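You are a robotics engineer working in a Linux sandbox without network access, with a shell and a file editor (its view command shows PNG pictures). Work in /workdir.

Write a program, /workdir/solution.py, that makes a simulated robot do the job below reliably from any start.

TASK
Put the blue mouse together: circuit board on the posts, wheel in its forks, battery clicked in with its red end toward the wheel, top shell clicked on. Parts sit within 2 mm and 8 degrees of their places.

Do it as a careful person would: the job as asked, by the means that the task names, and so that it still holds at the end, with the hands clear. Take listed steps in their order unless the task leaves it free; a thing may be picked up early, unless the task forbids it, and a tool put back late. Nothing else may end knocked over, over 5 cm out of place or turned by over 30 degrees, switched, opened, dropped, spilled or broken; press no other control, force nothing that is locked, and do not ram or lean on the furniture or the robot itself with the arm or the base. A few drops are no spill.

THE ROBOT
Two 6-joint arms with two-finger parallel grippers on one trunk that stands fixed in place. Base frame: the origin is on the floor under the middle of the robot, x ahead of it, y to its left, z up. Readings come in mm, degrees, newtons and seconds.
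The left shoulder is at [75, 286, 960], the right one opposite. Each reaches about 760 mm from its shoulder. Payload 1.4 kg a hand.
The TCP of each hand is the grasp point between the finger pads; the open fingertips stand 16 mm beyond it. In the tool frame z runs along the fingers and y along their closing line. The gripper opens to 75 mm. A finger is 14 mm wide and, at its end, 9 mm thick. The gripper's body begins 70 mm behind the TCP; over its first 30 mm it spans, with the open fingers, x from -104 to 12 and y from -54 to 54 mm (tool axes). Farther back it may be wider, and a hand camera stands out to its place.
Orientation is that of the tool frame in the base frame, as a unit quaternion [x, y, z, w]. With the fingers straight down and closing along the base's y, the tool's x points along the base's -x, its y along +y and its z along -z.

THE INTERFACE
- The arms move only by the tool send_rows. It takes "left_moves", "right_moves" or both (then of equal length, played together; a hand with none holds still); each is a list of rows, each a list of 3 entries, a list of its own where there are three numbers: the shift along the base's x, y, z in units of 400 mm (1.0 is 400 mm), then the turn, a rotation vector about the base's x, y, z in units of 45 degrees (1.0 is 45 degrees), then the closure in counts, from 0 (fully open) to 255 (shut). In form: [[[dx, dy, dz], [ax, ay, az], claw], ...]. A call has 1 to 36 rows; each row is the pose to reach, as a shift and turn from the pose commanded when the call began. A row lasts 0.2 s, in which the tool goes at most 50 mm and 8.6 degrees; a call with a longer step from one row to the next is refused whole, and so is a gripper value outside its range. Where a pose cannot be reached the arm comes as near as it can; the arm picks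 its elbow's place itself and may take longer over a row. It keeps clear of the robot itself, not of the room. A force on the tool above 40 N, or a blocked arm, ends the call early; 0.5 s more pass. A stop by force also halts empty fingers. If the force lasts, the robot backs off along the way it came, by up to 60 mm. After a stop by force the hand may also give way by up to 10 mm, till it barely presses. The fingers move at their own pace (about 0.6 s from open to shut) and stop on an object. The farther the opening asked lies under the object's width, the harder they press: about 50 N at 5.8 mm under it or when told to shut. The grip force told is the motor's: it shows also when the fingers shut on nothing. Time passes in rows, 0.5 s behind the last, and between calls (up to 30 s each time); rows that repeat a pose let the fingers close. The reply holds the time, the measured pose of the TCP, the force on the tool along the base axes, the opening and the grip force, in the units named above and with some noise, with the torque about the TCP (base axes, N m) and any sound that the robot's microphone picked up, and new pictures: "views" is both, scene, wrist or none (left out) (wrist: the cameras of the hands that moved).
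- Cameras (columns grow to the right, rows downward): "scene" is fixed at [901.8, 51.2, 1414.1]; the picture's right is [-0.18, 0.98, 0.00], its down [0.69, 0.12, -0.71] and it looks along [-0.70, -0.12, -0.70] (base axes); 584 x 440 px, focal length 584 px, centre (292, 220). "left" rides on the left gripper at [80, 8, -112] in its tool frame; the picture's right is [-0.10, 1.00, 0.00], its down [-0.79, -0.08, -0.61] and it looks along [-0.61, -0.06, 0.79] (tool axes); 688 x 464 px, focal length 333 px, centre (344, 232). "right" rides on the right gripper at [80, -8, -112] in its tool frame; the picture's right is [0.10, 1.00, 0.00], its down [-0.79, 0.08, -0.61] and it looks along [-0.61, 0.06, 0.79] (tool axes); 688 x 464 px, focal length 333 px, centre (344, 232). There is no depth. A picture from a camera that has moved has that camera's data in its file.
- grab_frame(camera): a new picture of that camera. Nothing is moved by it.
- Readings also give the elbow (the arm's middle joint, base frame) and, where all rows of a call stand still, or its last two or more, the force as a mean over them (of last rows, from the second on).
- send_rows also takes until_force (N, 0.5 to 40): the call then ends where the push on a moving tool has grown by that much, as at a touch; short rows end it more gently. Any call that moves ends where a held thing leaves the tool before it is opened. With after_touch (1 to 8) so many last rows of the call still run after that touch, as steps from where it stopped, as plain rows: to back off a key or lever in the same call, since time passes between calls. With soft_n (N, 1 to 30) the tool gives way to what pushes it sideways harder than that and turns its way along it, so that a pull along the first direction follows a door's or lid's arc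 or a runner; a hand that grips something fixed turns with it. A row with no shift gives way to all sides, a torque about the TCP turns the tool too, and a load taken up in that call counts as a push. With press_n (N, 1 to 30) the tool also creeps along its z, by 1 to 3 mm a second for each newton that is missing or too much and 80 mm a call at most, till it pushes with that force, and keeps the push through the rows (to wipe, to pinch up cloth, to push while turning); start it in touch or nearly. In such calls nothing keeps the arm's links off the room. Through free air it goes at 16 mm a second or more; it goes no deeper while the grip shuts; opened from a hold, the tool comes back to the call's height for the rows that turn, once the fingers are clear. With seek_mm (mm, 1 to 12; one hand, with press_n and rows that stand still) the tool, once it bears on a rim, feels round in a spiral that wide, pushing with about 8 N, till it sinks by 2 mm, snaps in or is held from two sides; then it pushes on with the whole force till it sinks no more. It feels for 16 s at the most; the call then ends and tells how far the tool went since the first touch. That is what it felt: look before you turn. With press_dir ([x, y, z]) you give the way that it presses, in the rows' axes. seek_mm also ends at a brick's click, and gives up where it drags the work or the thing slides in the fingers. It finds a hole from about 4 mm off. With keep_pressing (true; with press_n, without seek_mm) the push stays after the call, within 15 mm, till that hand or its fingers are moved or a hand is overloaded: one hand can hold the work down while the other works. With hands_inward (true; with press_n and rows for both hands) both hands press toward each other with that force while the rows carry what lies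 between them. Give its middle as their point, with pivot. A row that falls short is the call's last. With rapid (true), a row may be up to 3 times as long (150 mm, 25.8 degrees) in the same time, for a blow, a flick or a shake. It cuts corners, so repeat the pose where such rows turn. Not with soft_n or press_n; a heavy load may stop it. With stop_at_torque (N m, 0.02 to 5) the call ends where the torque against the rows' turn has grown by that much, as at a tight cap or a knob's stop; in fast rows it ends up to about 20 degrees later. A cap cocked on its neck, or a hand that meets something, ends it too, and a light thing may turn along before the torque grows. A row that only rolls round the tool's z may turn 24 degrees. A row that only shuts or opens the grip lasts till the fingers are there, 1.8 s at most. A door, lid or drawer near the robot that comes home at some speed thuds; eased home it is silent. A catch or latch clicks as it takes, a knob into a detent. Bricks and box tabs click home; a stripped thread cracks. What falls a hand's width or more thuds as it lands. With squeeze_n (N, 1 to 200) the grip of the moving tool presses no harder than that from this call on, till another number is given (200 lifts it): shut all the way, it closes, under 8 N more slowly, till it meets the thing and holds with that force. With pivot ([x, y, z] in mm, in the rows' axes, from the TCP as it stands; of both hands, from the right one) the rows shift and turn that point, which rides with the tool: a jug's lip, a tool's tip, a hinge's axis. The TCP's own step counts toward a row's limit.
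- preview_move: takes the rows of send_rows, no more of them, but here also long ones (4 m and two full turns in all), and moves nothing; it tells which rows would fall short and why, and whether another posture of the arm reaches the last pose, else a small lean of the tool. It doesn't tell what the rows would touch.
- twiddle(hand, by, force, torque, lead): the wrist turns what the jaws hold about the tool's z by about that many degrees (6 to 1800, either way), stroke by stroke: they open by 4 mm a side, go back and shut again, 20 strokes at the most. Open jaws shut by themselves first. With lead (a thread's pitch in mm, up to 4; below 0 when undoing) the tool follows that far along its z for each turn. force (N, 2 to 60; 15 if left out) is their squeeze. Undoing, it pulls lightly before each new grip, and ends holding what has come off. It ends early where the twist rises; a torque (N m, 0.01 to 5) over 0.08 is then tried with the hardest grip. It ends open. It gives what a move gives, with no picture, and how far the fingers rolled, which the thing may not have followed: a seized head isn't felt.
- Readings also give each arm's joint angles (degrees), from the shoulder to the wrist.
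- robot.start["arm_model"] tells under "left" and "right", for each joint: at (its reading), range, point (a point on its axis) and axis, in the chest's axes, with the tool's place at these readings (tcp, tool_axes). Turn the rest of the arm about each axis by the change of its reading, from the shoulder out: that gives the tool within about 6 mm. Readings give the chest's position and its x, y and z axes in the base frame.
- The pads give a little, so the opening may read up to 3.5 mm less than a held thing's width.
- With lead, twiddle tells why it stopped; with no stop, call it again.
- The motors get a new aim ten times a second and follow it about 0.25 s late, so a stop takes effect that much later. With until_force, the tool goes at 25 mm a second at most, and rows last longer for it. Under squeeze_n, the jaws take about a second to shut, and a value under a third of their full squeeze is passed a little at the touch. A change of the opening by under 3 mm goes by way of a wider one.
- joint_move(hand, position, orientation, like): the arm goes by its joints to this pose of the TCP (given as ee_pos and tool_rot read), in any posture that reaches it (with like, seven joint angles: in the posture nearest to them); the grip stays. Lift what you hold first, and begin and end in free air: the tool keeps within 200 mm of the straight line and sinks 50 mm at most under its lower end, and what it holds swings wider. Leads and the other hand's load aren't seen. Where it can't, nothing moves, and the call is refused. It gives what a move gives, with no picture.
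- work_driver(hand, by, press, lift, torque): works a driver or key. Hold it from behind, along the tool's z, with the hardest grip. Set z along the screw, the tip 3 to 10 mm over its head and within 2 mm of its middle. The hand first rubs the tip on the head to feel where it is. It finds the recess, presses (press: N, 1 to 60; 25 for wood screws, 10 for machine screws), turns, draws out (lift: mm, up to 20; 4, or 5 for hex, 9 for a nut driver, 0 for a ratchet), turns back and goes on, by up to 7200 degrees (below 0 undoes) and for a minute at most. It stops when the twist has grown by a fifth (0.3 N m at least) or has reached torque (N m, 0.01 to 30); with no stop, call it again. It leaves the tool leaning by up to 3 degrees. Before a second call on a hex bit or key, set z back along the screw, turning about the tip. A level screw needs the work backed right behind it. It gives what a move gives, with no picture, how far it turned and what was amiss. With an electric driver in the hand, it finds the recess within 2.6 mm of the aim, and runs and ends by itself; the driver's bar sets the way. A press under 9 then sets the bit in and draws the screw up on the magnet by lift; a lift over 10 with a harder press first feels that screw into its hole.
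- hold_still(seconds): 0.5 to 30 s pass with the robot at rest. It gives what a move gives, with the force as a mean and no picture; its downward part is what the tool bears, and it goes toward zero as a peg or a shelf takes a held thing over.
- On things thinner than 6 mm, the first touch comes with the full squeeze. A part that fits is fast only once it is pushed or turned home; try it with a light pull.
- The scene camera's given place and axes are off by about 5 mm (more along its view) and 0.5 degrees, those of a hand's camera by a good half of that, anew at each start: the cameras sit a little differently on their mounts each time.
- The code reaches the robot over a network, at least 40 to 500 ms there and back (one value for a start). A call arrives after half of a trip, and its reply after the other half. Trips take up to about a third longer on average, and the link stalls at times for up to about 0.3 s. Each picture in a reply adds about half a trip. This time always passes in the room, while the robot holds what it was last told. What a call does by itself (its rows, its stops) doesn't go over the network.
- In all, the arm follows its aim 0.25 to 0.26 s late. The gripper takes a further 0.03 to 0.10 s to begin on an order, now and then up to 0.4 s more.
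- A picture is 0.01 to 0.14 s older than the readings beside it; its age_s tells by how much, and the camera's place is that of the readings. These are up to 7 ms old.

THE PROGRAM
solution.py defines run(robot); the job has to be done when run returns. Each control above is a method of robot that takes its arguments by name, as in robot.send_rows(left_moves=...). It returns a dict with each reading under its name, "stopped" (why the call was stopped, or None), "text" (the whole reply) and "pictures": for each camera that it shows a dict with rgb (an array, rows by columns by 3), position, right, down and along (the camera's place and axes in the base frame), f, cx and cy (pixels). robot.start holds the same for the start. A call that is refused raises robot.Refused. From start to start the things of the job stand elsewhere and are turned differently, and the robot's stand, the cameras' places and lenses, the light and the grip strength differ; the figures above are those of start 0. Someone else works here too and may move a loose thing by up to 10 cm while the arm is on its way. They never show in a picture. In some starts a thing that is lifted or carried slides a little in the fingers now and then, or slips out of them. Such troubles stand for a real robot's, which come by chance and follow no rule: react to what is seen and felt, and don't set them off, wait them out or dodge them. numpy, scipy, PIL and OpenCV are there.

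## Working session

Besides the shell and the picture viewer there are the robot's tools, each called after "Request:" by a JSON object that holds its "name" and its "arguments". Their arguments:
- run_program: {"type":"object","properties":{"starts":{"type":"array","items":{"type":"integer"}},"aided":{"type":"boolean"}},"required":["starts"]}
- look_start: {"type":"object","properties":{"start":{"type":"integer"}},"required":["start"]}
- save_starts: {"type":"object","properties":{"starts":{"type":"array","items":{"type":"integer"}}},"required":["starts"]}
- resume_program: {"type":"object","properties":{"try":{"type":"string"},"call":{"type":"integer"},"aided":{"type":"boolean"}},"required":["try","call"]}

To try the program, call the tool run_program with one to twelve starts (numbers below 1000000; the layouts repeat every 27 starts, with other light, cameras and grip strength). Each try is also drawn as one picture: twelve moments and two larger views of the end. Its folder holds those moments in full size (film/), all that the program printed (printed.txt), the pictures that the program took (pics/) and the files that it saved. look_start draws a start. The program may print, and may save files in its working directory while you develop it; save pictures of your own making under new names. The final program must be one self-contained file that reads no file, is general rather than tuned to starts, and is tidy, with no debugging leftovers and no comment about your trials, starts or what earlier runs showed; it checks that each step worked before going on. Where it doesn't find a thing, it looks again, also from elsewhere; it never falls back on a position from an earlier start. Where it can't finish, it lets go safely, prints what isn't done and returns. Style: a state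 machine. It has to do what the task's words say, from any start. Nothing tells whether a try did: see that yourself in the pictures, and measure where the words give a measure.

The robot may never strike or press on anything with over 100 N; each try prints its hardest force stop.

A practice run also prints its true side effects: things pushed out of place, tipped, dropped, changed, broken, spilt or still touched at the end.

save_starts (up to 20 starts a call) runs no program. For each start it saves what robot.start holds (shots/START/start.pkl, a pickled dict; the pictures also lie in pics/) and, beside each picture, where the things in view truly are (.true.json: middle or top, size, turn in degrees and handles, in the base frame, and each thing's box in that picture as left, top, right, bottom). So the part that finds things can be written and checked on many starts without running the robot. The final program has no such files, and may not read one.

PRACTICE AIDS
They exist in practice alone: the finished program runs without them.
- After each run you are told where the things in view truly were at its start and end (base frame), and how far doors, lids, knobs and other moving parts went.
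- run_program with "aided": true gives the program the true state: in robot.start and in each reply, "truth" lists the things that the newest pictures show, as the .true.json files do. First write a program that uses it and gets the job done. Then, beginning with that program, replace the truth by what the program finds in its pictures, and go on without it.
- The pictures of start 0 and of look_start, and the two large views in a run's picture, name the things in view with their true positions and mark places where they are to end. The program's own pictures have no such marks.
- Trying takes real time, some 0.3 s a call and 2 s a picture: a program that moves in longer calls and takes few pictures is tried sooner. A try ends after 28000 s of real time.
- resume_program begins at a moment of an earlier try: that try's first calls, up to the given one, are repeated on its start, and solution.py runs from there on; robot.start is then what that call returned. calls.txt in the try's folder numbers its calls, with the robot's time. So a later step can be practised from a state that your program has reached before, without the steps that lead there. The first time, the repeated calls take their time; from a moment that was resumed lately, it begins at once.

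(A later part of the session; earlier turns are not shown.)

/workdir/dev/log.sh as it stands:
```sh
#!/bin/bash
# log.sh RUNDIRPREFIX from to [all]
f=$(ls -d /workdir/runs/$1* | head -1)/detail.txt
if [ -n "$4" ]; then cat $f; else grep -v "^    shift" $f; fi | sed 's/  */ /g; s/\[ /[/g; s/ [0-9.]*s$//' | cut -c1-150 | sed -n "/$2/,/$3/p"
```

Request:
{"name": "run_program", "arguments": {"starts": [111,112,113,114,115,116,117,118,119,120,121,122]}}

```text
start 111: the program ran to its end; ended at 337 s after 210 calls; force stops 0; side effects: none; picture: runs/033_start111/film.png
truly, at the start (base frame, mm): mouse circuit board middle [303.0, 67.0, 778.0], turned 133.0 degrees; orange scroll wheel middle [421.0, 124.0, 777.0], turned -45.0 degrees; mouse battery middle [496.0, -1.0, 771.0], turned -45.0 degrees; blue top shell middle [541.0, -46.0, 778.0], turned -45.0 degrees; mouse bottom shell middle [445.0, 49.0, 772.0], turned -45.0 degrees; shallow service tray middle [449.0, 46.0, 770.0], turned -45.0 degrees; yellow screwdriver middle [342.0, 340.0, 766.0], turned 129.0 degrees; screw tub middle [535.0, 226.0, 787.0], turned -45.0 degrees; 8 mm case screw middle [537.0, 221.0, 773.0], turned 155.0 degrees; smartphone middle [422.0, 360.0, 764.0], turned -55.0 degrees; 6 mm case screw middle [523.0, 279.0, 767.0], turned 36.0 degrees; 8 mm case screw middle [558.0, 238.0, 772.0], turned 159.0 degrees; 6 mm case screw middle [549.0, 259.0, 767.0], turned -151.0 degrees; 8 mm case screw middle [569.0, 235.0, 767.0], turned -87.0 degrees; bench drawer middle [428.0, 124.0, 661.0], slid to 0.0 (shut 0.0, open 300.0); 5 mm case screw middle [580.0, 235.0, 767.0], turned -170.0 degrees
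truly, at the end (base frame, mm): mouse circuit board middle [465.0, 67.0, 779.0], turned -46.0 degrees; orange scroll wheel middle [470.0, 70.0, 785.0], turned -46.0 degrees; mouse battery middle [429.0, 32.0, 774.0], turned -47.0 degrees; blue top shell middle [445.0, 48.0, 786.0], turned -46.0 degrees; green screwdriver middle [333.0, 492.0, 771.0], turned 43.0 degrees; yellow screwdriver middle [342.0, 340.0, 766.0], turned 129.0 degrees; smartphone middle [422.0, 360.0, 764.0], turned -55.0 degrees; eraser middle [424.0, 450.0, 764.0], turned -43.0 degrees; keypad phone middle [447.0, 513.0, 766.0], turned -58.0 degrees; wired mouse middle [497.0, 452.0, 779.0], turned -57.0 degrees; memory stick middle [574.0, 380.0, 823.0], turned -130.0 degrees; memory stick middle [586.0, 382.0, 820.0], turned 51.0 degrees; screw tub middle [535.0, 226.0, 787.0], turned -45.0 degrees; memory stick middle [589.0, 396.0, 817.0], turned -124.0 degrees; 6 mm case screw middle [549.0, 259.0, 767.0], turned -151.0 degrees; memory stick middle [595.0, 404.0, 814.0], turned -124.0 degrees
truly, parts that move: bench drawer slides from 0 (shut) to 300 (open) mm: 0 at the start, 0 to 0 on the way, 0 at the end
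Setback with the circuit board: it has stopped 5 mm above its seat.
The mouse is put together.
END calls 210 t=337 cpu=33

start 112: the program ran to its end; ended at 311 s after 167 calls; force stops 0; side effects: none; picture: runs/033_start112/film.png
truly, at the start (base frame, mm): mouse circuit board middle [256.0, 174.0, 775.0], turned 24.0 degrees; orange scroll wheel middle [421.0, 195.0, 777.0], turned -45.0 degrees; mouse battery middle [496.0, 70.0, 771.0], turned -45.0 degrees; blue top shell middle [534.0, 11.0, 778.0], turned 123.0 degrees; yellow screwdriver middle [342.0, 410.0, 766.0], turned 129.0 degrees; mouse bottom shell middle [445.0, 120.0, 772.0], turned -45.0 degrees; shallow service tray middle [449.0, 117.0, 770.0], turned -45.0 degrees; 8 mm case screw middle [526.0, 282.0, 773.0], turned -108.0 degrees; 6 mm case screw middle [522.0, 298.0, 767.0], turned 164.0 degrees; 6 mm case screw middle [520.0, 310.0, 767.0], turned 91.0 degrees; screw tub middle [534.0, 297.0, 787.0], turned -45.0 degrees; 6 mm case screw middle [516.0, 323.0, 767.0], turned -83.0 degrees; 8 mm case screw middle [537.0, 292.0, 773.0], turned 155.0 degrees; 6 mm case screw middle [526.0, 310.0, 768.0], turned -177.0 degrees; smartphone middle [422.0, 431.0, 764.0], turned -55.0 degrees; 8 mm case screw middle [537.0, 306.0, 769.0], turned -70.0 degrees
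truly, at the end (base frame, mm): orange scroll wheel middle [468.0, 146.0, 785.0], turned -44.0 degrees; blue top shell middle [445.0, 122.0, 786.0], turned -45.0 degrees; yellow screwdriver middle [342.0, 410.0, 766.0], turned 129.0 degrees; green screwdriver middle [333.0, 563.0, 771.0], turned 43.0 degrees; smartphone middle [422.0, 431.0, 764.0], turned -55.0 degrees; eraser middle [424.0, 521.0, 764.0], turned -43.0 degrees; 8 mm case screw middle [526.0, 282.0, 773.0], turned -108.0 degrees; screw tub middle [534.0, 297.0, 787.0], turned -45.0 degrees; keyboard receiver middle [251.0, 654.0, 789.0], turned 138.0 degrees; wired mouse middle [497.0, 523.0, 779.0], turned -57.0 degrees; monitor plug middle [313.0, 641.0, 767.0], turned 34.0 degrees; memory stick middle [574.0, 451.0, 823.0], turned -130.0 degrees; keypad phone middle [447.0, 584.0, 766.0], turned -58.0 degrees; mouse bottom shell middle [445.0, 122.0, 772.0], turned -45.0 degrees; memory stick middle [586.0, 453.0, 820.0], turned 51.0 degrees; shallow service tray middle [448.0, 118.0, 770.0], turned -45.0 degrees
truly, parts that move: bench drawer slides from 0 (shut) to 300 (open) mm: 0 at the start, 0 to 0 on the way, 0 at the end
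The mouse is put together.
END calls 167 t=311 cpu=21

start 113: the program ran to its end; ended at 308 s after 182 calls; force stops 0; side effects: none; picture: runs/033_start113/film.png
truly, at the start (base frame, mm): mouse circuit board middle [235.0, 188.0, 769.0], turned 88.0 degrees; orange scroll wheel middle [315.0, 89.0, 777.0], turned -45.0 degrees; mouse battery middle [390.0, -36.0, 771.0], turned -45.0 degrees; blue top shell middle [435.0, -81.0, 778.0], turned -45.0 degrees; mouse bottom shell middle [339.0, 14.0, 772.0], turned -45.0 degrees; shallow service tray middle [343.0, 11.0, 770.0], turned -45.0 degrees; 6 mm case screw middle [391.0, 202.0, 767.0], turned 163.0 degrees; 6 mm case screw middle [397.0, 187.0, 767.0], turned -123.0 degrees; 8 mm case screw middle [411.0, 179.0, 772.0], turned 153.0 degrees; 6 mm case screw middle [398.0, 197.0, 768.0], turned 48.0 degrees; 6 mm case screw middle [395.0, 212.0, 767.0], turned 51.0 degrees; 8 mm case screw middle [420.0, 175.0, 773.0], turned -108.0 degrees; screw tub middle [429.0, 191.0, 787.0], turned -45.0 degrees; yellow screwdriver middle [236.0, 304.0, 766.0], turned 129.0 degrees; 8 mm case screw middle [409.0, 169.0, 768.0], turned 166.0 degrees; 6 mm case screw middle [414.0, 203.0, 767.0], turned 91.0 degrees
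truly, at the end (base frame, mm): orange scroll wheel middle [365.0, 38.0, 785.0], turned -47.0 degrees; blue top shell middle [340.0, 15.0, 786.0], turned -46.0 degrees; smartphone middle [316.0, 325.0, 764.0], turned -55.0 degrees; yellow screwdriver middle [236.0, 304.0, 766.0], turned 129.0 degrees; green screwdriver middle [227.0, 457.0, 771.0], turned 43.0 degrees; eraser middle [318.0, 414.0, 764.0], turned -43.0 degrees; wired mouse middle [391.0, 416.0, 779.0], turned -57.0 degrees; memory stick middle [468.0, 344.0, 823.0], turned -130.0 degrees; keypad phone middle [341.0, 478.0, 766.0], turned -58.0 degrees; memory stick middle [480.0, 346.0, 820.0], turned 51.0 degrees; memory stick middle [483.0, 361.0, 817.0], turned -124.0 degrees; monitor plug middle [207.0, 535.0, 767.0], turned 34.0 degrees; memory stick middle [489.0, 369.0, 814.0], turned -124.0 degrees; memory stick middle [498.0, 317.0, 827.0], turned 51.0 degrees; keyboard receiver middle [145.0, 548.0, 789.0], turned 138.0 degrees; memory stick middle [497.0, 377.0, 812.0], turned -124.0 degrees
truly, parts that move: bench drawer slides from 0 (shut) to 300 (open) mm: 0 at the start, 0 to 0 on the way, 0 at the end
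Setback with the top shell: there was no room for a finger beside it.
The mouse is put together.
END calls 182 t=308 cpu=22

start 114: the program ran to its end; ended at 350 s after 235 calls; force stops 0; side effects: none; picture: runs/033_start114/film.png
truly, at the start (base frame, mm): mouse circuit board middle [294.0, -12.0, 775.0], turned 117.0 degrees; orange scroll wheel middle [421.0, 53.0, 777.0], turned -45.0 degrees; mouse battery middle [496.0, -72.0, 771.0], turned -45.0 degrees; blue top shell middle [541.0, -117.0, 778.0], turned -45.0 degrees; yellow screwdriver middle [342.0, 269.0, 766.0], turned 129.0 degrees; mouse bottom shell middle [445.0, -21.0, 772.0], turned -45.0 degrees; 8 mm case screw middle [517.0, 144.0, 772.0], turned 153.0 degrees; shallow service tray middle [449.0, -25.0, 770.0], turned -45.0 degrees; 8 mm case screw middle [526.0, 140.0, 773.0], turned -108.0 degrees; smartphone middle [422.0, 289.0, 764.0], turned -55.0 degrees; 6 mm case screw middle [516.0, 182.0, 767.0], turned -83.0 degrees; 6 mm case screw middle [523.0, 156.0, 767.0], turned 164.0 degrees; screw tub middle [535.0, 156.0, 787.0], turned -45.0 degrees; 8 mm case screw middle [526.0, 152.0, 770.0], turned 55.0 degrees; 6 mm case screw middle [526.0, 169.0, 768.0], turned -177.0 degrees; 8 mm case screw middle [537.0, 150.0, 773.0], turned 155.0 degrees
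truly, at the end (base frame, mm): mouse circuit board middle [466.0, -6.0, 779.0], turned -47.0 degrees; orange scroll wheel middle [470.0, -2.0, 785.0], turned -46.0 degrees; mouse battery middle [430.0, -40.0, 775.0], turned -47.0 degrees; blue top shell middle [446.0, -25.0, 786.0], turned -46.0 degrees; green screwdriver middle [333.0, 421.0, 771.0], turned 43.0 degrees; keyboard receiver middle [251.0, 512.0, 789.0], turned 138.0 degrees; yellow screwdriver middle [342.0, 269.0, 766.0], turned 129.0 degrees; monitor plug middle [313.0, 500.0, 767.0], turned 34.0 degrees; eraser middle [424.0, 379.0, 764.0], turned -43.0 degrees; smartphone middle [422.0, 289.0, 764.0], turned -55.0 degrees; keypad phone middle [447.0, 443.0, 766.0], turned -58.0 degrees; wired mouse middle [497.0, 381.0, 779.0], turned -57.0 degrees; cooler fan middle [189.0, 625.0, 822.0], turned to -0.0 degrees (shut 0.0, open 360.0); processor cooler middle [189.0, 625.0, 802.0], turned -42.0 degrees; memory stick middle [467.0, 516.0, 762.0], turned -101.0 degrees; memory stick middle [574.0, 309.0, 823.0], turned -130.0 degrees
truly, parts that move: bench drawer slides from 0 (shut) to 300 (open) mm: 0 at the start, 0 to 0 on the way, 0 at the end; cooler fan turns from 0 (shut) to 360 (open) degrees: -0 at the start, -0 to -0 on the way, -0 at the end
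Setback with the circuit board: it has stopped 6 mm above its seat.
Setback with the top shell: there was no room for a finger beside it.
The mouse is put together.
END calls 235 t=350 cpu=38

start 115: the program ran to its end; ended at 257 s after 170 calls; force stops 0; side effects: none; picture: runs/033_start115/film.png
truly, at the start (base frame, mm): mouse circuit board middle [449.0, 336.0, 779.0], turned 55.0 degrees; orange scroll wheel middle [310.0, 285.0, 777.0], turned 0.0 degrees; mouse battery middle [452.0, 250.0, 771.0], turned 0.0 degrees; blue top shell middle [515.0, 250.0, 778.0], turned 0.0 degrees; 6 mm case screw middle [271.0, 420.0, 767.0], turned 159.0 degrees; 8 mm case screw middle [284.0, 406.0, 769.0], turned -90.0 degrees; 6 mm case screw middle [283.0, 419.0, 767.0], turned -152.0 degrees; screw tub middle [318.0, 438.0, 787.0], turned 0.0 degrees; 8 mm case screw middle [314.0, 417.0, 772.0], turned -162.0 degrees; 6 mm case screw middle [298.0, 413.0, 767.0], turned -78.0 degrees; 6 mm case screw middle [280.0, 429.0, 767.0], turned 96.0 degrees; 6 mm case screw middle [292.0, 421.0, 768.0], turned 93.0 degrees; 8 mm case screw middle [323.0, 421.0, 773.0], turned -63.0 degrees; 6 mm case screw middle [308.0, 399.0, 767.0], turned -100.0 degrees; 6 mm case screw middle [294.0, 426.0, 767.0], turned 47.0 degrees; 6 mm case screw middle [305.0, 411.0, 767.0], turned 174.0 degrees
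truly, at the end (base frame, mm): orange scroll wheel middle [376.0, 285.0, 785.0], turned 0.0 degrees; blue top shell middle [376.0, 250.0, 786.0], turned -1.0 degrees; screw tub middle [318.0, 438.0, 787.0], turned 0.0 degrees; yellow screwdriver middle [102.0, 382.0, 766.0], turned 174.0 degrees; memory stick middle [278.0, 576.0, 827.0], turned 96.0 degrees; smartphone middle [144.0, 453.0, 764.0], turned -10.0 degrees; memory stick middle [237.0, 574.0, 823.0], turned -85.0 degrees; mouse bottom shell middle [376.0, 250.0, 772.0], turned -1.0 degrees; memory stick middle [310.0, 581.0, 823.0], turned -85.0 degrees; memory stick middle [245.0, 584.0, 820.0], turned 96.0 degrees; shallow service tray middle [384.0, 250.0, 770.0], turned 0.0 degrees; memory stick middle [312.0, 594.0, 819.0], turned 91.0 degrees; memory stick middle [235.0, 607.0, 814.0], turned -79.0 degrees; memory stick middle [275.0, 608.0, 807.0], turned 102.0 degrees; memory stick middle [268.0, 613.0, 808.0], turned -76.0 degrees; memory stick middle [235.0, 618.0, 812.0], turned -79.0 degrees
truly, parts that move: bench drawer slides from 0 (shut) to 300 (open) mm: 0 at the start, 0 to 0 on the way, 0 at the end
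The mouse is put together.
END calls 170 t=257 cpu=19

start 116: the program ran to its end; ended at 315 s after 169 calls; force stops 0; side effects: none; picture: runs/033_start116/film.png
truly, at the start (base frame, mm): mouse circuit board middle [362.0, -86.0, 769.0], turned -36.0 degrees; orange scroll wheel middle [386.0, 89.0, 777.0], turned -45.0 degrees; mouse battery middle [461.0, -36.0, 771.0], turned -45.0 degrees; blue top shell middle [506.0, -81.0, 778.0], turned -45.0 degrees; mouse bottom shell middle [410.0, 14.0, 772.0], turned -45.0 degrees; shallow service tray middle [414.0, 11.0, 770.0], turned -45.0 degrees; 6 mm case screw middle [464.0, 171.0, 767.0], turned -145.0 degrees; 8 mm case screw middle [453.0, 193.0, 769.0], turned -135.0 degrees; 8 mm case screw middle [478.0, 153.0, 767.0], turned 60.0 degrees; 6 mm case screw middle [468.0, 187.0, 767.0], turned -123.0 degrees; 8 mm case screw middle [482.0, 158.0, 767.0], turned -108.0 degrees; 6 mm case screw middle [453.0, 212.0, 767.0], turned 114.0 degrees; 6 mm case screw middle [461.0, 202.0, 767.0], turned 163.0 degrees; 8 mm case screw middle [480.0, 169.0, 768.0], turned 166.0 degrees; 8 mm case screw middle [482.0, 179.0, 772.0], turned 153.0 degrees; 8 mm case screw middle [491.0, 175.0, 773.0], turned -108.0 degrees
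truly, at the end (base frame, mm): mouse circuit board middle [430.0, 35.0, 779.0], turned -45.0 degrees; orange scroll wheel middle [435.0, 38.0, 785.0], turned -45.0 degrees; mouse battery middle [394.0, -1.0, 774.0], turned -45.0 degrees; blue top shell middle [410.0, 15.0, 786.0], turned -45.0 degrees; yellow screwdriver middle [307.0, 304.0, 766.0], turned 129.0 degrees; smartphone middle [387.0, 325.0, 764.0], turned -55.0 degrees; 6 mm case screw middle [453.0, 212.0, 767.0], turned 114.0 degrees; 6 mm case screw middle [466.0, 212.0, 767.0], turned 51.0 degrees; 8 mm case screw middle [453.0, 193.0, 769.0], turned -135.0 degrees; 6 mm case screw middle [461.0, 202.0, 767.0], turned 163.0 degrees; 6 mm case screw middle [488.0, 244.0, 767.0], turned 36.0 degrees; 6 mm case screw middle [481.0, 217.0, 767.0], turned -83.0 degrees; 6 mm case screw middle [469.0, 197.0, 768.0], turned 48.0 degrees; 6 mm case screw middle [474.0, 199.0, 767.0], turned 2.0 degrees; 6 mm case screw middle [468.0, 187.0, 767.0], turned -123.0 degrees; 6 mm case screw middle [485.0, 203.0, 767.0], turned 91.0 degrees
truly, parts that move: bench drawer slides from 0 (shut) to 300 (open) mm: 0 at the start, 0 to 0 on the way, 0 at the end
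The mouse is put together.
END calls 169 t=315 cpu=16

start 117: the program ran to its end; ended at 326 s after 182 calls; force stops 0; side effects: none; picture: runs/033_start117/film.png
truly, at the start (base frame, mm): mouse circuit board middle [378.0, -102.0, 769.0], turned 169.0 degrees; orange scroll wheel middle [386.0, 89.0, 777.0], turned -45.0 degrees; mouse battery middle [461.0, -36.0, 771.0], turned -45.0 degrees; blue top shell middle [506.0, -81.0, 778.0], turned -45.0 degrees; mouse bottom shell middle [410.0, 14.0, 772.0], turned -45.0 degrees; shallow service tray middle [414.0, 11.0, 770.0], turned -45.0 degrees; yellow screwdriver middle [307.0, 304.0, 766.0], turned 129.0 degrees; screw tub middle [499.0, 191.0, 787.0], turned -45.0 degrees; 6 mm case screw middle [497.0, 222.0, 767.0], turned 125.0 degrees; 6 mm case screw middle [508.0, 207.0, 772.0], turned 114.0 degrees; smartphone middle [387.0, 325.0, 764.0], turned -55.0 degrees; 8 mm case screw middle [520.0, 196.0, 770.0], turned -50.0 degrees; bench drawer middle [393.0, 89.0, 661.0], slid to 0.0 (shut 0.0, open 300.0); 6 mm case screw middle [488.0, 244.0, 767.0], turned 36.0 degrees; 6 mm case screw middle [505.0, 225.0, 767.0], turned 36.0 degrees; 6 mm case screw middle [514.0, 224.0, 767.0], turned -151.0 degrees
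truly, at the end (base frame, mm): mouse circuit board middle [431.0, 33.0, 779.0], turned -43.0 degrees; orange scroll wheel middle [435.0, 37.0, 785.0], turned -44.0 degrees; mouse battery middle [396.0, -2.0, 774.0], turned -45.0 degrees; blue top shell middle [411.0, 13.0, 786.0], turned -45.0 degrees; green screwdriver middle [297.0, 457.0, 771.0], turned 43.0 degrees; yellow screwdriver middle [307.0, 304.0, 766.0], turned 129.0 degrees; smartphone middle [387.0, 325.0, 764.0], turned -55.0 degrees; eraser middle [389.0, 415.0, 764.0], turned -43.0 degrees; keyboard receiver middle [216.0, 548.0, 789.0], turned 138.0 degrees; monitor plug middle [278.0, 535.0, 767.0], turned 34.0 degrees; keypad phone middle [411.0, 478.0, 766.0], turned -58.0 degrees; wired mouse middle [462.0, 417.0, 779.0], turned -57.0 degrees; memory stick middle [538.0, 345.0, 823.0], turned -130.0 degrees; memory stick middle [551.0, 346.0, 820.0], turned 51.0 degrees; memory stick middle [553.0, 361.0, 817.0], turned -124.0 degrees; memory stick middle [432.0, 552.0, 762.0], turned -101.0 degrees
truly, parts that move: bench drawer slides from 0 (shut) to 300 (open) mm: 0 at the start, 0 to 0 on the way, 0 at the end
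The mouse is put together.
END calls 182 t=326 cpu=18

start 118: the program ran to its end; ended at 381 s after 243 calls; force stops 0; side effects: none; picture: runs/033_start118/film.png
truly, at the start (base frame, mm): mouse circuit board middle [360.0, 66.0, 775.0], turned -50.0 degrees; orange scroll wheel middle [421.0, 195.0, 777.0], turned -45.0 degrees; mouse battery middle [496.0, 70.0, 771.0], turned -45.0 degrees; blue top shell middle [541.0, 25.0, 778.0], turned -45.0 degrees; yellow screwdriver middle [342.0, 410.0, 766.0], turned 129.0 degrees; mouse bottom shell middle [445.0, 120.0, 772.0], turned -45.0 degrees; shallow service tray middle [449.0, 117.0, 770.0], turned -45.0 degrees; smartphone middle [422.0, 431.0, 764.0], turned -55.0 degrees; 6 mm case screw middle [520.0, 309.0, 767.0], turned 91.0 degrees; 6 mm case screw middle [523.0, 298.0, 767.0], turned 164.0 degrees; 6 mm case screw middle [516.0, 323.0, 767.0], turned -83.0 degrees; screw tub middle [535.0, 297.0, 787.0], turned -45.0 degrees; 6 mm case screw middle [526.0, 310.0, 768.0], turned -177.0 degrees; 8 mm case screw middle [537.0, 292.0, 773.0], turned 155.0 degrees; 6 mm case screw middle [532.0, 328.0, 767.0], turned 125.0 degrees; 6 mm case screw middle [541.0, 320.0, 769.0], turned 90.0 degrees
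truly, at the end (base frame, mm): mouse circuit board middle [462.0, 140.0, 779.0], turned -47.0 degrees; orange scroll wheel middle [467.0, 143.0, 785.0], turned -47.0 degrees; blue top shell middle [442.0, 121.0, 786.0], turned -47.0 degrees; yellow screwdriver middle [342.0, 410.0, 766.0], turned 129.0 degrees; green screwdriver middle [333.0, 563.0, 771.0], turned 43.0 degrees; smartphone middle [422.0, 431.0, 764.0], turned -55.0 degrees; eraser middle [424.0, 520.0, 764.0], turned -43.0 degrees; keyboard receiver middle [251.0, 654.0, 789.0], turned 138.0 degrees; screw tub middle [535.0, 297.0, 787.0], turned -45.0 degrees; monitor plug middle [313.0, 641.0, 767.0], turned 34.0 degrees; wired mouse middle [497.0, 523.0, 779.0], turned -57.0 degrees; memory stick middle [574.0, 450.0, 823.0], turned -130.0 degrees; keypad phone middle [447.0, 584.0, 766.0], turned -58.0 degrees; mouse bottom shell middle [442.0, 121.0, 772.0], turned -47.0 degrees; shallow service tray middle [449.0, 118.0, 770.0], turned -45.0 degrees; memory stick middle [586.0, 452.0, 820.0], turned 51.0 degrees
truly, parts that move: bench drawer slides from 0 (shut) to 300 (open) mm: 0 at the start, 0 to 0 on the way, 0 at the end
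Setback with the circuit board: it has stopped 6 mm above its seat.
Setback with the top shell: it has stopped 2 mm above its seat.
The mouse is put together.
END calls 243 t=381 cpu=23

start 119: the program ran to its end; ended at 234 s after 162 calls; force stops 0; side effects: none; picture: runs/033_start119/film.png
truly, at the start (base frame, mm): mouse circuit board middle [256.0, 269.0, 777.0], turned 27.0 degrees; orange scroll wheel middle [310.0, 285.0, 777.0], turned 0.0 degrees; mouse battery middle [452.0, 250.0, 771.0], turned 0.0 degrees; blue top shell middle [515.0, 250.0, 778.0], turned 0.0 degrees; screw tub middle [318.0, 438.0, 787.0], turned 0.0 degrees; 8 mm case screw middle [323.0, 421.0, 773.0], turned -63.0 degrees; 8 mm case screw middle [314.0, 417.0, 772.0], turned -162.0 degrees; 8 mm case screw middle [323.0, 426.0, 772.0], turned -88.0 degrees; 8 mm case screw middle [324.0, 436.0, 773.0], turned -160.0 degrees; 6 mm case screw middle [298.0, 413.0, 767.0], turned -78.0 degrees; 6 mm case screw middle [305.0, 411.0, 767.0], turned 174.0 degrees; 8 mm case screw middle [284.0, 406.0, 769.0], turned -90.0 degrees; 6 mm case screw middle [308.0, 399.0, 767.0], turned -100.0 degrees; 6 mm case screw middle [283.0, 419.0, 767.0], turned -152.0 degrees; 8 mm case screw middle [315.0, 429.0, 770.0], turned 100.0 degrees; 8 mm case screw middle [320.0, 409.0, 768.0], turned -149.0 degrees
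truly, at the end (base frame, mm): orange scroll wheel middle [381.0, 283.0, 785.0], turned -1.0 degrees; blue top shell middle [380.0, 250.0, 786.0], turned -1.0 degrees; screw tub middle [318.0, 438.0, 787.0], turned 0.0 degrees; yellow screwdriver middle [102.0, 382.0, 766.0], turned 174.0 degrees; memory stick middle [278.0, 576.0, 827.0], turned 96.0 degrees; memory stick middle [237.0, 574.0, 823.0], turned -85.0 degrees; mouse bottom shell middle [380.0, 250.0, 772.0], turned -1.0 degrees; smartphone middle [144.0, 453.0, 764.0], turned -10.0 degrees; memory stick middle [310.0, 581.0, 823.0], turned -85.0 degrees; memory stick middle [245.0, 584.0, 820.0], turned 96.0 degrees; shallow service tray middle [384.0, 250.0, 770.0], turned 0.0 degrees; memory stick middle [312.0, 594.0, 819.0], turned 91.0 degrees; memory stick middle [236.0, 596.0, 817.0], turned -79.0 degrees; memory stick middle [235.0, 607.0, 814.0], turned -79.0 degrees; memory stick middle [310.0, 611.0, 815.0], turned -79.0 degrees; memory stick middle [275.0, 608.0, 807.0], turned 102.0 degrees
truly, parts that move: bench drawer slides from 0 (shut) to 300 (open) mm: 0 at the start, 0 to 0 on the way, 0 at the end
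The mouse is put together.
END calls 162 t=234 cpu=16

start 120: the program ran to its end; ended at 249 s after 170 calls; force stops 0; side effects: none; picture: runs/033_start120/film.png
truly, at the start (base frame, mm): mouse circuit board middle [420.0, -148.0, 769.0], turned -89.0 degrees; orange scroll wheel middle [421.0, 53.0, 777.0], turned -45.0 degrees; mouse battery middle [496.0, -72.0, 771.0], turned -45.0 degrees; blue top shell middle [541.0, -116.0, 778.0], turned -45.0 degrees; yellow screwdriver middle [342.0, 269.0, 766.0], turned 129.0 degrees; mouse bottom shell middle [445.0, -21.0, 772.0], turned -45.0 degrees; shallow service tray middle [449.0, -25.0, 770.0], turned -45.0 degrees; smartphone middle [422.0, 289.0, 764.0], turned -55.0 degrees; screw tub middle [535.0, 156.0, 787.0], turned -45.0 degrees; 8 mm case screw middle [537.0, 150.0, 773.0], turned 155.0 degrees; bench drawer middle [428.0, 53.0, 661.0], slid to 0.0 (shut 0.0, open 300.0); green screwdriver middle [333.0, 422.0, 771.0], turned 43.0 degrees; eraser middle [424.0, 379.0, 764.0], turned -43.0 degrees; wired mouse middle [497.0, 381.0, 779.0], turned -57.0 degrees
truly, at the end (base frame, mm): mouse circuit board middle [460.0, 0.0, 779.0], turned -45.0 degrees; orange scroll wheel middle [464.0, 4.0, 785.0], turned -45.0 degrees; mouse battery middle [425.0, -36.0, 775.0], turned -44.0 degrees; blue top shell middle [441.0, -20.0, 786.0], turned -44.0 degrees; green screwdriver middle [333.0, 422.0, 771.0], turned 43.0 degrees; keyboard receiver middle [251.0, 513.0, 789.0], turned 138.0 degrees; monitor plug middle [313.0, 500.0, 767.0], turned 34.0 degrees; yellow screwdriver middle [342.0, 269.0, 766.0], turned 129.0 degrees; smartphone middle [422.0, 289.0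, 764.0], turned -55.0 degrees; cooler fan middle [188.0, 625.0, 822.0], turned to -0.0 degrees (shut 0.0, open 360.0); processor cooler middle [188.0, 625.0, 802.0], turned -42.0 degrees; fitted mainboard middle [208.0, 658.0, 788.0], turned -42.0 degrees; 8 mm case screw middle [517.0, 144.0, 772.0], turned 153.0 degrees; screw tub middle [535.0, 156.0, 787.0], turned -45.0 degrees; 8 mm case screw middle [526.0, 152.0, 770.0], turned 55.0 degrees; 8 mm case screw middle [526.0, 140.0, 773.0], turned -108.0 degrees
truly, parts that move: bench drawer slides from 0 (shut) to 300 (open) mm: 0 at the start, 0 to 0 on the way, 0 at the end; cooler fan turns from 0 (shut) to 360 (open) degrees: -0 at the start, -0 to -0 on the way, -0 at the end
The mouse is put together.
END calls 170 t=249 cpu=19

start 121: the program ran to its end; ended at 298 s after 192 calls; force stops 0; side effects: none; picture: runs/033_start121/film.png
truly, at the start (base frame, mm): mouse circuit board middle [312.0, -16.0, 777.0], turned 38.0 degrees; orange scroll wheel middle [421.0, 53.0, 777.0], turned -45.0 degrees; mouse battery middle [496.0, -72.0, 771.0], turned -45.0 degrees; blue top shell middle [541.0, -117.0, 778.0], turned -45.0 degrees; yellow screwdriver middle [342.0, 269.0, 766.0], turned 129.0 degrees; mouse bottom shell middle [445.0, -21.0, 772.0], turned -45.0 degrees; shallow service tray middle [449.0, -25.0, 770.0], turned -45.0 degrees; 8 mm case screw middle [526.0, 140.0, 773.0], turned -108.0 degrees; 6 mm case screw middle [520.0, 168.0, 767.0], turned 91.0 degrees; 6 mm case screw middle [523.0, 156.0, 767.0], turned 164.0 degrees; 6 mm case screw middle [516.0, 182.0, 767.0], turned -83.0 degrees; screw tub middle [535.0, 156.0, 787.0], turned -45.0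 degrees; smartphone middle [422.0, 289.0, 764.0], turned -55.0 degrees; 6 mm case screw middle [526.0, 169.0, 768.0], turned -177.0 degrees; 8 mm case screw middle [537.0, 150.0, 773.0], turned 155.0 degrees; 6 mm case screw middle [532.0, 186.0, 767.0], turned 125.0 degrees
truly, at the end (base frame, mm): mouse circuit board middle [469.0, -1.0, 779.0], turned -46.0 degrees; orange scroll wheel middle [473.0, 3.0, 785.0], turned -45.0 degrees; mouse battery middle [432.0, -36.0, 775.0], turned -46.0 degrees; blue top shell middle [448.0, -21.0, 786.0], turned -45.0 degrees; green screwdriver middle [333.0, 421.0, 771.0], turned 43.0 degrees; keyboard receiver middle [251.0, 512.0, 789.0], turned 138.0 degrees; yellow screwdriver middle [342.0, 269.0, 766.0], turned 129.0 degrees; monitor plug middle [313.0, 500.0, 767.0], turned 34.0 degrees; eraser middle [424.0, 379.0, 764.0], turned -43.0 degrees; smartphone middle [422.0, 289.0, 764.0], turned -55.0 degrees; keypad phone middle [447.0, 443.0, 766.0], turned -58.0 degrees; wired mouse middle [497.0, 381.0, 779.0], turned -57.0 degrees; cooler fan middle [189.0, 625.0, 822.0], turned to -0.0 degrees (shut 0.0, open 360.0); processor cooler middle [189.0, 625.0, 802.0], turned -42.0 degrees; memory stick middle [467.0, 516.0, 762.0], turned -101.0 degrees; memory stick middle [574.0, 309.0, 823.0], turned -130.0 degrees
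truly, parts that move: bench drawer slides from 0 (shut) to 300 (open) mm: 0 at the start, 0 to 0 on the way, 0 at the end; cooler fan turns from 0 (shut) to 360 (open) degrees: -0 at the start, -0 to -0 on the way, -0 at the end
The mouse is put together.
END calls 192 t=298 cpu=22

start 122: the program ran to its end; ended at 288 s after 204 calls; force stops 0; side effects: none; picture: runs/033_start122/film.png
truly, at the start (base frame, mm): mouse circuit board middle [345.0, 80.0, 776.0], turned 98.0 degrees; orange scroll wheel middle [456.0, 18.0, 777.0], turned -45.0 degrees; mouse battery middle [532.0, -107.0, 771.0], turned -45.0 degrees; blue top shell middle [576.0, -152.0, 778.0], turned -45.0 degrees; yellow screwdriver middle [377.0, 234.0, 766.0], turned 129.0 degrees; mouse bottom shell middle [481.0, -56.0, 772.0], turned -45.0 degrees; shallow service tray middle [484.0, -60.0, 770.0], turned -45.0 degrees; 8 mm case screw middle [523.0, 122.0, 769.0], turned -135.0 degrees; smartphone middle [457.0, 254.0, 764.0], turned -55.0 degrees; green screwdriver middle [368.0, 386.0, 771.0], turned 43.0 degrees; 8 mm case screw middle [551.0, 98.0, 768.0], turned 166.0 degrees; screw tub middle [570.0, 120.0, 787.0], turned -45.0 degrees; 8 mm case screw middle [573.0, 115.0, 773.0], turned 155.0 degrees; bench drawer middle [463.0, 18.0, 661.0], slid to 0.0 (shut 0.0, open 300.0); 8 mm case screw middle [591.0, 125.0, 770.0], turned -50.0 degrees; 8 mm case screw middle [593.0, 132.0, 772.0], turned 160.0 degrees
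truly, at the end (base frame, mm): mouse circuit board middle [499.0, -37.0, 779.0], turned -45.0 degrees; orange scroll wheel middle [504.0, -33.0, 785.0], turned -45.0 degrees; mouse battery middle [464.0, -72.0, 774.0], turned -45.0 degrees; blue top shell middle [479.0, -56.0, 786.0], turned -45.0 degrees; green screwdriver middle [368.0, 386.0, 771.0], turned 43.0 degrees; yellow screwdriver middle [377.0, 234.0, 766.0], turned 129.0 degrees; smartphone middle [457.0, 254.0, 764.0], turned -55.0 degrees; 6 mm case screw middle [561.0, 186.0, 767.0], turned 2.0 degrees; 8 mm case screw middle [523.0, 122.0, 769.0], turned -135.0 degrees; memory stick middle [639.0, 246.0, 827.0], turned 52.0 degrees; mouse bottom shell middle [479.0, -56.0, 772.0], turned -45.0 degrees; 6 mm case screw middle [556.0, 133.0, 767.0], turned 91.0 degrees; 6 mm case screw middle [568.0, 151.0, 767.0], turned 125.0 degrees; shallow service tray middle [484.0, -60.0, 770.0], turned -45.0 degrees; 6 mm case screw middle [576.0, 155.0, 767.0], turned 36.0 degrees; 6 mm case screw middle [579.0, 161.0, 767.0], turned -157.0 degrees
truly, parts that move: bench drawer slides from 0 (shut) to 300 (open) mm: 0 at the start, 0 to 0 on the way, 0 at the end
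Setback with the top shell: there was no room for a finger beside it.
The mouse is put together.
END calls 204 t=288 cpu=19
```

```bash
cd /workdir; cp -r src dev/keep/src_033; cat src/[a-z]_*.py > dev/keep/solution_033.py; dev/log.sh 033_start118 '== align top' 'END' all | grep -v "look #" | tail -75
```

```text
 shift #183 asked [-0.6 0.1 -2.5] went [-0.3 0.5 -3.2] twist 0.0 lead [-0.5 0.4 -2.3] F [-0.1 -0.1 0.3] op 57.1
 shift #184 asked [-0.4 -0.2 -2.5] went [-0.9 -0.3 -1.7] twist 0.1 lead [0. 0.6 -3.1] F [-0.4 0.1 0.4] op 57.1
 shift #185 asked [0.1 0. -2.5] went [-0. -0. -3.] twist 0.1 lead [0.2 0.6 -2.6] F [0.1 -0.2 0.4] op 57.1
 shift #186 asked [0.1 0. -2.5] went [0.3 -0.1 -1.6] twist 0.1 lead [-0. 0.7 -3.6] F [-0.2 0.1 0.5] op 57.1
 shift #187 asked [-0.1 0.1 -2.5] went [0.2 -0.3 -3.5] twist 0.1 lead [-0.3 1.1 -2.6] F [0. -0.1 0.4] op 57.1
 shift #188 asked [-0.2 0.3 -2.5] went [-0.3 0.6 -2.5] twist 0.1 lead [-0.1 0.8 -2.6] F [0.2 -0.1 0.6] op 57.1
 shift #189 asked [0. -0.1 -2.5] went [0.1 -0.1 -2.5] twist 0.0 lead [-0.2 0.8 -2.6] F [-0.1 -0.1 1. ] op 57.1
 shift #190 asked [-0.1 -0. -2.5] went [0.1 -0.4 -0.2] twist 0.0 lead [-0.3 1.2 -4.9] F [-0.6 0.2 1.9] op 57.1
 shift #191 asked [-0.1 0.2 -2.5] went [0.4 0.4 -0.2] twist 0.1 lead [-0.8 1. -7.3] F [-0.6 -0.1 3.7] op 57.1
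 exert #192 5 went [-1.5 -0.8 -1.3] lead [-13.6 4. -14.6] F [0.8 -0.1 3.9] op 57.1 gap 2.2
 exert #193 7 went [-1.3 -0.1 -1.9] lead [-19.8 4.9 -19.8] F [0.2 0. 6. ] op 57.1 gap 0.3
 exert #194 9 went [-0.1 0.7 -0.4] lead [-26.9 5.7 -26.7] F [0.5 -0.6 9.3] op 57.1 gap -0.1
 exert #195 12 went [-0.7 -0. -0.5] lead [-35.8 8.8 -34.8] F [1.6 -1.1 12.9] op 57.1 gap -0.6
 exert #196 15 went [-1. 0.6 -0.5] lead [-45. 10.7 -42.5] F [0.3 -0.2 13.7] op 57.1 gap -1.1
 exert #197 19 went [-0.6 0.8 -0.6] lead [-57.9 13.7 -51.8] F [0.5 -0.6 18.6] op 57.1 gap -1.8
 exert #198 23 went [-2.7 1.1 -1.7] lead [-68.4 16.4 -59.4] F [0.2 -0.1 21.4] op 57.1 gap -3.5
 exert #199 28 went [-1.3 0.8 -3. ] lead [-85.2 20.6 -67.2] F [1.7 -1.3 26.7] op 57.1 gap -6.5
 exert #200 0 went [7.4 -2.3 7.6] lead [-6.9 2.2 -7.6] F [-0.9 0. 1.5] op 57.1 gap 1.3
 exert #201 0 went [0.3 -0.4 0.4] lead [-0.3 0.4 -0.4] F [1. -0.6 0.1] op 57.1 gap 1.7
Setback with the top shell: it has stopped 2 mm above its seat.
== recover top shell #201 t=309 cpu=20
 shift #202 asked [0. 0. 36.9] went [-2.8 2. 32.4] twist 0.7 lead [2.4 -1.6 4. ] F [-0.2 -0.2 -1.5] op 57.1
== carry top shell #202 t=312 cpu=20
 travel #203 left [499.3 65.3 846.8] miss [0.5 0. -0.8] q [36. 49. 69. 58. 98. -98.] F [-2.7 2. -0.5]
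 top shell ok *0.77 s2.6 d0.1 n454 [73.1 -0.4 53.4 -1. 0.1 -0.1]
 bottom shell ok *0.59 s3.2 d3.7 n1137 | 0.59 s1.8 d3.6 n1134 | 0.59 s0.8 d3.6 n1153 [449. 119.9 765.4]
 travel #205 left [446.6 119.3 838.9] miss [1.5 1.5 3.5] q [35. 34. 97. 45. 99. -99.] F [1.6 -1.7 -0.2]
== align top shell #205 t=318 cpu=22
 shift #206 asked [1.4 1.4 0. ] went [0.7 1.7 -0.5] twist 0.1 lead [2.1 1.2 3.9] F [1.4 -1.4 -0.5] op 57.1
 top shell ok *0.82 s1.1 d0.1 n453 [-2.7 -1.2 40.6 -0.7 0.7 0. ]
 bottom shell NO 0.90 s1.2 d1.7 n23 [449. 119.9 765.4]
 shift #208 asked [1.9 -1.6 -8.2] went [3.8 -3.9 -1.1] twist 0.9 lead [0.3 1.7 -2.7] F [-0.1 -0.7 0.5] op 57.1
 shift #209 asked [-1.6 1.9 -7.2] went [-2.2 2.8 -7.7] twist 0.0 lead [1. 0.8 -2.1] F [0.3 -0.7 0.2] op 57.1
 shift #210 asked [0.5 -0.6 0. ] went [-0.1 -0. -0.5] twist 0.0 lead [1.6 0.3 -1.6] F [-0.5 0.2 0.2] op 57.1
 shift #211 asked [0.5 -0.6 0. ] went [0.2 0.1 -0.6] twist 0.1 lead [2. -0.4 -1. ] F [-1.8 1.1 0. ] op 57.1
 top shell ok *0.84 s0.4 d0.1 n453 [-2.1 -0. 30.1 -0.7 0. 0.1]
 bottom shell NO 0.88 s1.7 d2.6 n25 [449. 119.9 765.4]
 shift #213 asked [0.8 -1.9 0. ] went [2. -3.1 0.2] twist 0.3 lead [1.1 -0.6 -0.6] F [-1.5 1.1 -0.1] op 57.1
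 shift #214 asked [-0.6 0.5 0. ] went [0. 0. 0.] twist 0.0 lead [0.6 -0.1 -0.6] F [-0.9 0.7 -0.1] op 57.1
 shift #215 asked [-1. 0.9 0. ] went [-1.4 0.7 -1.2] twist 0.2 lead [1. 0.1 0.6] F [1.6 -0.9 -0.4] op 57.1
== insert top shell #215 t=331 cpu=23
 shift #216 asked [0.2 0.2 -2.5] went [0.5 -0.1 -0.1] twist 0.2 lead [0.8 0.4 -1.8] F [0.5 -0.2 0.1] op 57.1
 shift #217 asked [-0.1 0.3 -2.5] went [0.2 -0.1 -1.2] twist 0.1 lead [0.5 0.8 -3.1] F [-0. -0.1 0.4] op 57.1
 shift #218 asked [-0.2 0.3 -2.5] went [-0.3 0.7 -2.6] twist 0.0 lead [0.6 0.4 -3. ] F [-0.4 0.5 0.6] op 57.1
 shift #219 asked [-0. -0.1 -2.5] went [-0.1 0.5 -2.2] twist 0.0 lead [0.6 -0.2 -3.3] F [-0.1 -0. 0.7] op 57.1
 shift #220 asked [0. -0.4 -2.5] went [-0.2 -0.7 -2.8] twist 0.0 lead [0.8 0.2 -3.1] F [-0. 0.5 0.4] op 57.1
 shift #221 asked [0.1 0.1 -2.5] went [1. -0.4 -2.2] twist 0.2 lead [-0. 0.6 -3.3] F [-0.4 0.1 0.5] op 57.1
 shift #222 asked [-0.5 0.3 -2.5] went [-0.9 0.3 -2.8] twist 0.1 lead [0.4 0.6 -3. ] F [0. -0.1 0.3] op 57.1
 shift #223 asked [0. 0.1 -2.5] went [0.1 0.3 -2.7] twist 0.1 lead [0.3 0.5 -2.8] F [-0.9 0.4 0.3] op 57.1
 shift #224 asked [-0. -0.1 -2.5] went [0.6 -0.5 -2.6] twist 0.1 lead [-0.3 0.9 -2.7] F [0.1 0.3 0.2] op 57.1
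 shift #225 asked [-0.4 0.3 -2.5] went [-1. 1. -2.7] twist 0.0 lead [0.3 0.2 -2.6] F [0.1 -0.1 0.4] op 57.1
 shift #226 asked [0.2 -0.3 -2.5] went [0.1 -0.2 -2.7] twist 0.0 lead [0.3 0.1 -2.4] F [-0.6 0.2 0.5] op 57.1
 shift #227 asked [0.1 -0.2 -2.5] went [0.7 -1.2 -0.4] twist 0.3 lead [-0.2 1.1 -4.5] F [0.2 0.1 1. ] op 57.1
 shift #228 asked [-0.3 0.5 -2.5] went [1.3 0.6 -0.7] twist 0.4 lead [-1.8 1. -6.3] F [-0.1 0.1 1.8] op 57.1
 shift #229 asked [-0.9 0.2 -2.5] went [0.3 -0. -0.3] twist 0.3 lead [-2.9 1.2 -8.4] F [0.4 -1.1 4. ] op 57.1
 exert #230 5 went [-1.5 -1. -0.6] lead [-13.7 4.3 -15.5] F [0.8 -0.3 4.8] op 57.1 gap 2.6
 exert #231 7 went [-0.4 0.4 -0.4] lead [-20.8 4.4 -21.6] F [0.2 0. 6.2] op 57.1 gap 2.2
 exert #232 9 went [-0.4 0.2 -0.5] lead [-27. 6.1 -27.3] F [1.1 -0.6 9.5] op 57.1 gap 1.6
 exert #233 12 went [-1.1 0.3 -0.5] lead [-35.6 8.1 -35.6] F [0.3 0.1 11.9] op 57.1 gap 1.1
 exert #234 15 went [-0.5 0.7 -0.5] lead [-45.8 9.9 -43.3] F [1.4 -1.1 15.4] op 57.1 gap 0.6
 exert #235 19 went [-1.1 1.2 -0.9] lead [-58.1 12.7 -52.6] F [1.5 -1.2 18.6] op 57.1 gap -0.3
 exert #236 23 went [-2.5 1.8 -1.7] lead [-70. 15.4 -60.5] F [0.8 -0.4 21.9] op 57.1 gap -2.1
 #237 heard: snap
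 exert #237 28 went [-4.3 -1. -5.8] lead [-83.3 21.1 -65.6] F [0.8 -0.5 25. ] op 57.1 gap -8.0
 exert #238 0 went [6.1 -2.1 5.9] lead [-5.7 2. -5.9] F [1.1 -0.8 1.3] op 57.1 gap -1.9
 exert #239 0 went [0.1 -0.3 0.3] lead [-0.1 0.3 -0.3] F [0.4 -0.2 0.2] op 57.1 gap -1.6
== release top shell #239 t=370 cpu=23
 grip #240 64.0 -> 64.0 0.0 F [0.6 -0.5 -0.2]
 shift #241 asked [0. 0. 25.] went [-0.9 1. 21.3] twist 0.4 lead [1.3 -1.1 3.7] F [0. 0.2 -1.1] op 64.0
 shift #242 asked [0. 0. 20.] went [-0.8 -0.1 21. ] twist 0.3 lead [2. -1.1 2.7] F [0. -0.3 -0.8] op 75.1
== choose top shell #242 t=375 cpu=23
== finish top shell #242 t=375 cpu=23
 travel #243 left [250. 360. 1005.] miss [-2.2 -1.8 -2. ] q [-18. -18. 113. 73. 85. -15.] F [1.2 -0.2 0.7]
The mouse is put together.
END calls 243 t=381 cpu=23
```

```bash
cd /workdir; dev/log.sh 033_start111 '== align circuit' '== release circ' all | grep -v "look #" | cut -c1-125| head -90
```

```text
== align circuit board #22 t=42 cpu=9
 shift #23 asked [-1.8 -1. -22. ] went [-0.3 -2.2 -21.9] twist 0.1 lead [-1.3 0.7 -3.6] F [0.1 -0.2 0.7] op 14.1
 shift #24 asked [-1.6 1. -2.3] went [-2. 1.3 -4. ] twist 0.3 lead [-0.9 0.4 -1.9] F [1.3 -1. 0.3] op 14.1
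 circuit board ok *0.52 s0.5 d0.1 n376 | 0.51 s0.3 d0.9 n381 [-0.4 1.2 23. 0.1 -0.8 0.2]
 bottom shell ok *0.50 s1.5 d1.0 n506 | 0.50 s0.6 d1.1 n506 | 0.51 s0.6 d1.0 n511 [440.1 52. 765.4]
 shift #26 asked [-0.9 -1.8 -8.6] went [-0.5 -3. -7. ] twist 0.3 lead [-2. 0.6 -3.5] F [0.1 0.6 0.9] op 14.1
 shift #27 asked [-0.4 1. -2.3] went [-1.1 1.6 -3.1] twist 0.1 lead [-1.4 -0. -2.7] F [0.8 -0.5 0.8] op 14.1
 shift #28 asked [0.5 -0.5 0. ] went [0. 0. 0.] twist 0.0 lead [-0.9 -0.5 -2.7] F [0.1 -0.1 0.3] op 14.1
 shift #29 asked [0.5 -0.5 0. ] went [-0.1 0.1 -0.2] twist 0.1 lead [-0.3 -1.1 -2.5] F [-1.2 1.4 0.5] op 14.1
 circuit board ok *0.49 s0.4 d0.1 n374 | 0.49 s0.1 d0.1 n378 [-0.6 1.3 12.8 -0. -0.9 0.2]
 bottom shell ok *0.52 s1.8 d0.9 n499 | 0.52 s0.4 d0.9 n498 | 0.52 s0.4 d0.9 n503 [439.9 52.1 765.6]
 shift #31 asked [-0.6 -1.9 0. ] went [-1.4 -2.6 -1. ] twist 0.1 lead [-0.6 -1.2 -1.6] F [-1.7 2. 0.2] op 14.1
 shift #32 asked [0.7 0.5 0. ] went [0.9 -0.4 0.6] twist 0.2 lead [-0.7 -0.4 -2.2] F [-1.7 1.6 0.1] op 14.1
 shift #33 asked [-0.1 0.8 0. ] went [0.2 0.2 -0. ] twist 0.0 lead [-1.1 0.3 -2.2] F [0.4 -0.1 0.2] op 14.1
 shift #34 asked [-0.3 0.6 0. ] went [-0.1 0.8 -0.7] twist 0.1 lead [-1.3 0.1 -1.5] F [1. -0.8 0. ] op 14.1
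== insert circuit board #34 t=62 cpu=12
 shift #35 asked [-0.1 -0.1 -2.5] went [0. -0.3 -0.6] twist 0.1 lead [-1.4 0.3 -3.4] F [-0. -0.3 0.3] op 14.1
 shift #36 asked [-0.1 0.1 -2.5] went [-0.8 -0.1 -3.1] twist 0.0 lead [-0.7 0.6 -2.7] F [0.1 -0. 0.3] op 14.1
 shift #37 asked [0.3 0.2 -2.5] went [0.8 -0.2 -2.2] twist 0.1 lead [-1.2 0.9 -3. ] F [-0.1 -0. 0.8] op 14.1
 shift #38 asked [-0.1 0.3 -2.5] went [0.4 0.4 -0.4] twist 0.1 lead [-1.8 0.9 -5.1] F [0.1 -0.3 2.8] op 14.1
 exert #39 5 went [-1.3 -0.9 -1.3] lead [-12.3 3.1 -17.7] F [-0.1 0.1 5.2] op 14.1 gap 3.9
 exert #40 7 went [-0.3 -0. -0.8] lead [-18.8 3.2 -25.3] F [-0.1 0.4 7. ] op 14.1 gap 3.1
 exert #41 9 went [-1.1 -0.8 -0.8] lead [-23.6 5.1 -32.3] F [-1.2 1.8 8.9] op 14.1 gap 2.3
 exert #42 0 went [1.6 1.6 2.7] lead [-1.5 -1.5 -2.7] F [0.8 -0.4 0.5] op 14.0 gap 5.0
 exert #43 0 went [0.5 0.5 0.3] lead [-0.5 -0.5 -0.3] F [1.4 -1.5 0.4] op 14.0 gap 5.3
Setback with the circuit board: it has stopped 5 mm above its seat.
== recover circuit board #43 t=76 cpu=12
 shift #44 asked [0. 0. 34.] went [-0.5 0.9 29.4] twist 0.5 lead [-0.1 -1.4 4.4] F [-0.3 -0.3 -1. ] op 14.0
== carry circuit board #44 t=78 cpu=12
 travel #45 left [461.3 74.1 845.5] miss [0.5 -1.5 4.4] q [40. 43. 81. 52. 102. -97.] F [-0.8 0.5 -0.8]
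 circuit board ok *0.67 s1.0 d0.3 n371 [-1.3 0.9 40.8 -0.4 0.4 -0.1]
 bottom shell ok *0.50 s0.5 d0.4 n422 | 0.50 s0.4 d0.4 n421 | 0.52 s0.4 d0.4 n410 [439.8 52.2 765.3]
== align circuit board #46 t=80 cpu=13
 shift #47 asked [-0.5 -1.8 -14.6] went [1.3 -4.2 -7.2] twist 0.8 lead [-2.5 0. -3.3] F [0.4 -0.1 0.9] op 14.0
 shift #48 asked [-1.7 1.9 -8.1] went [-2.5 2.2 -8.5] twist 0.3 lead [-1.8 -0.2 -2.9] F [0.6 -0.6 0.5] op 14.0
 circuit board ok *0.58 s0.5 d0.1 n373 | 0.57 s0.2 d0.4 n369 [-0.5 -0.5 25.1 -0.5 -0.3 -0.3]
 bottom shell ok *0.52 s1.9 d1.3 n492 | 0.52 s0.4 d1.3 n492 | 0.52 s0.4 d1.3 n483 [439.7 52.3 765.5]
 shift #50 asked [-0.5 -1.3 -10.5] went [-1. -2.2 -10.3] twist 0.1 lead [-1.9 -0. -3.3] F [0.3 -0.1 0.6] op 14.0
 shift #51 asked [0.4 0.6 0. ] went [-0.4 0.8 -1.2] twist 0.1 lead [-1.2 -0.2 -2. ] F [0.7 -0.5 0.3] op 14.0
 shift #52 asked [0.7 -0.1 0. ] went [0. 0. 0.] twist 0.0 lead [-0.4 -0.3 -2. ] F [0.6 -0.2 0.1] op 14.0
 shift #53 asked [0.7 -0.1 0. ] went [0.1 0.2 -0.1] twist 0.0 lead [0.2 -0.6 -1.9] F [-0.6 0.6 0.4] op 14.0
 circuit board ok *0.48 s0.3 d0.1 n376 | 0.48 s0.1 d0.3 n370 [-0.6 -0.2 13.6 -0.6 -0.2 -0.4]
 bottom shell ok *0.51 s1.0 d0.5 n553 | 0.51 s0.6 d0.5 n551 | 0.51 s0.2 d0.5 n553 [439.6 52.5 765.4]
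 shift #55 asked [-0. -0.6 0. ] went [-1.2 -0.7 -0.8] twist 0.1 lead [0.4 -1.1 -1.2] F [-1.2 1.8 0.4] op 14.0
 shift #56 asked [1. 0. 0.] went [1.8 -0.7 0.4] twist 0.3 lead [-0.3 -0.4 -1.6] F [-1.3 1.2 0.2] op 14.0
 shift #57 asked [-0.3 0.4 0. ] went [0. 0. 0.] twist 0.0 lead [-0.7 0. -1.6] F [-0.6 0.3 0.1] op 14.0
 shift #58 asked [-0.6 0.7 0. ] went [-1.8 1.7 -2.3] twist 0.4 lead [0.4 -1. 0.8] F [1.5 -1.1 -0.3] op 14.0
== insert circuit board #58 t=99 cpu=16
 shift #59 asked [0.7 -0.6 -2.5] went [0.2 -0.2 -0.3] twist 0.0 lead [0.9 -1.4 -1.4] F [-1. 0.6 0.3] op 14.0
 shift #60 asked [0.5 -0.5 -2.5] went [0.7 -1.1 -3.1] twist 0.0 lead [0.7 -0.8 -0.8] F [-0.8 0.7 0.4] op 14.0
 shift #61 asked [0.1 0.2 -2.5] went [0.7 -0.4 -1.2] twist 0.3 lead [0.1 -0.2 -2.2] F [-0.6 0.6 0.1] op 14.0
 shift #62 asked [-0.3 0.4 -2.5] went [-0.2 0.4 -2.3] twist 0.0 lead [-0. -0.2 -2.3] F [-0.4 0.4 0.5] op 14.0
 shift #63 asked [-0.2 0.2 -2.5] went [0. -0. -1.5] twist 0.0 lead [-0.2 0.1 -3.3] F [-0.3 -0. 0.8] op 14.0
 shift #64 asked [-0.2 0.2 -2.5] went [0.5 0.1 -1.6] twist 0.2 lead [-0.9 0.2 -4.2] F [0. -0.1 0.5] op 14.0
 shift #65 asked [-0.5 0.2 -2.5] went [-0.1 -0.6 -2.3] twist 0.2 lead [-1.3 0.9 -4.4] F [-0.5 0.5 1.3] op 14.0
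 shift #66 asked [-0.4 0.5 -2.5] went [0.2 0. -0.2] twist 0.0 lead [-1.9 1.4 -6.7] F [0.5 -0.8 2.6] op 14.0
 exert #67 0 went [0.1 0.8 0.4] lead [-0.1 -0.8 -0.4] F [-0.1 -0.2 -0.1] op 14.0 gap -1.0
== release circuit board #67 t=113 cpu=16
```

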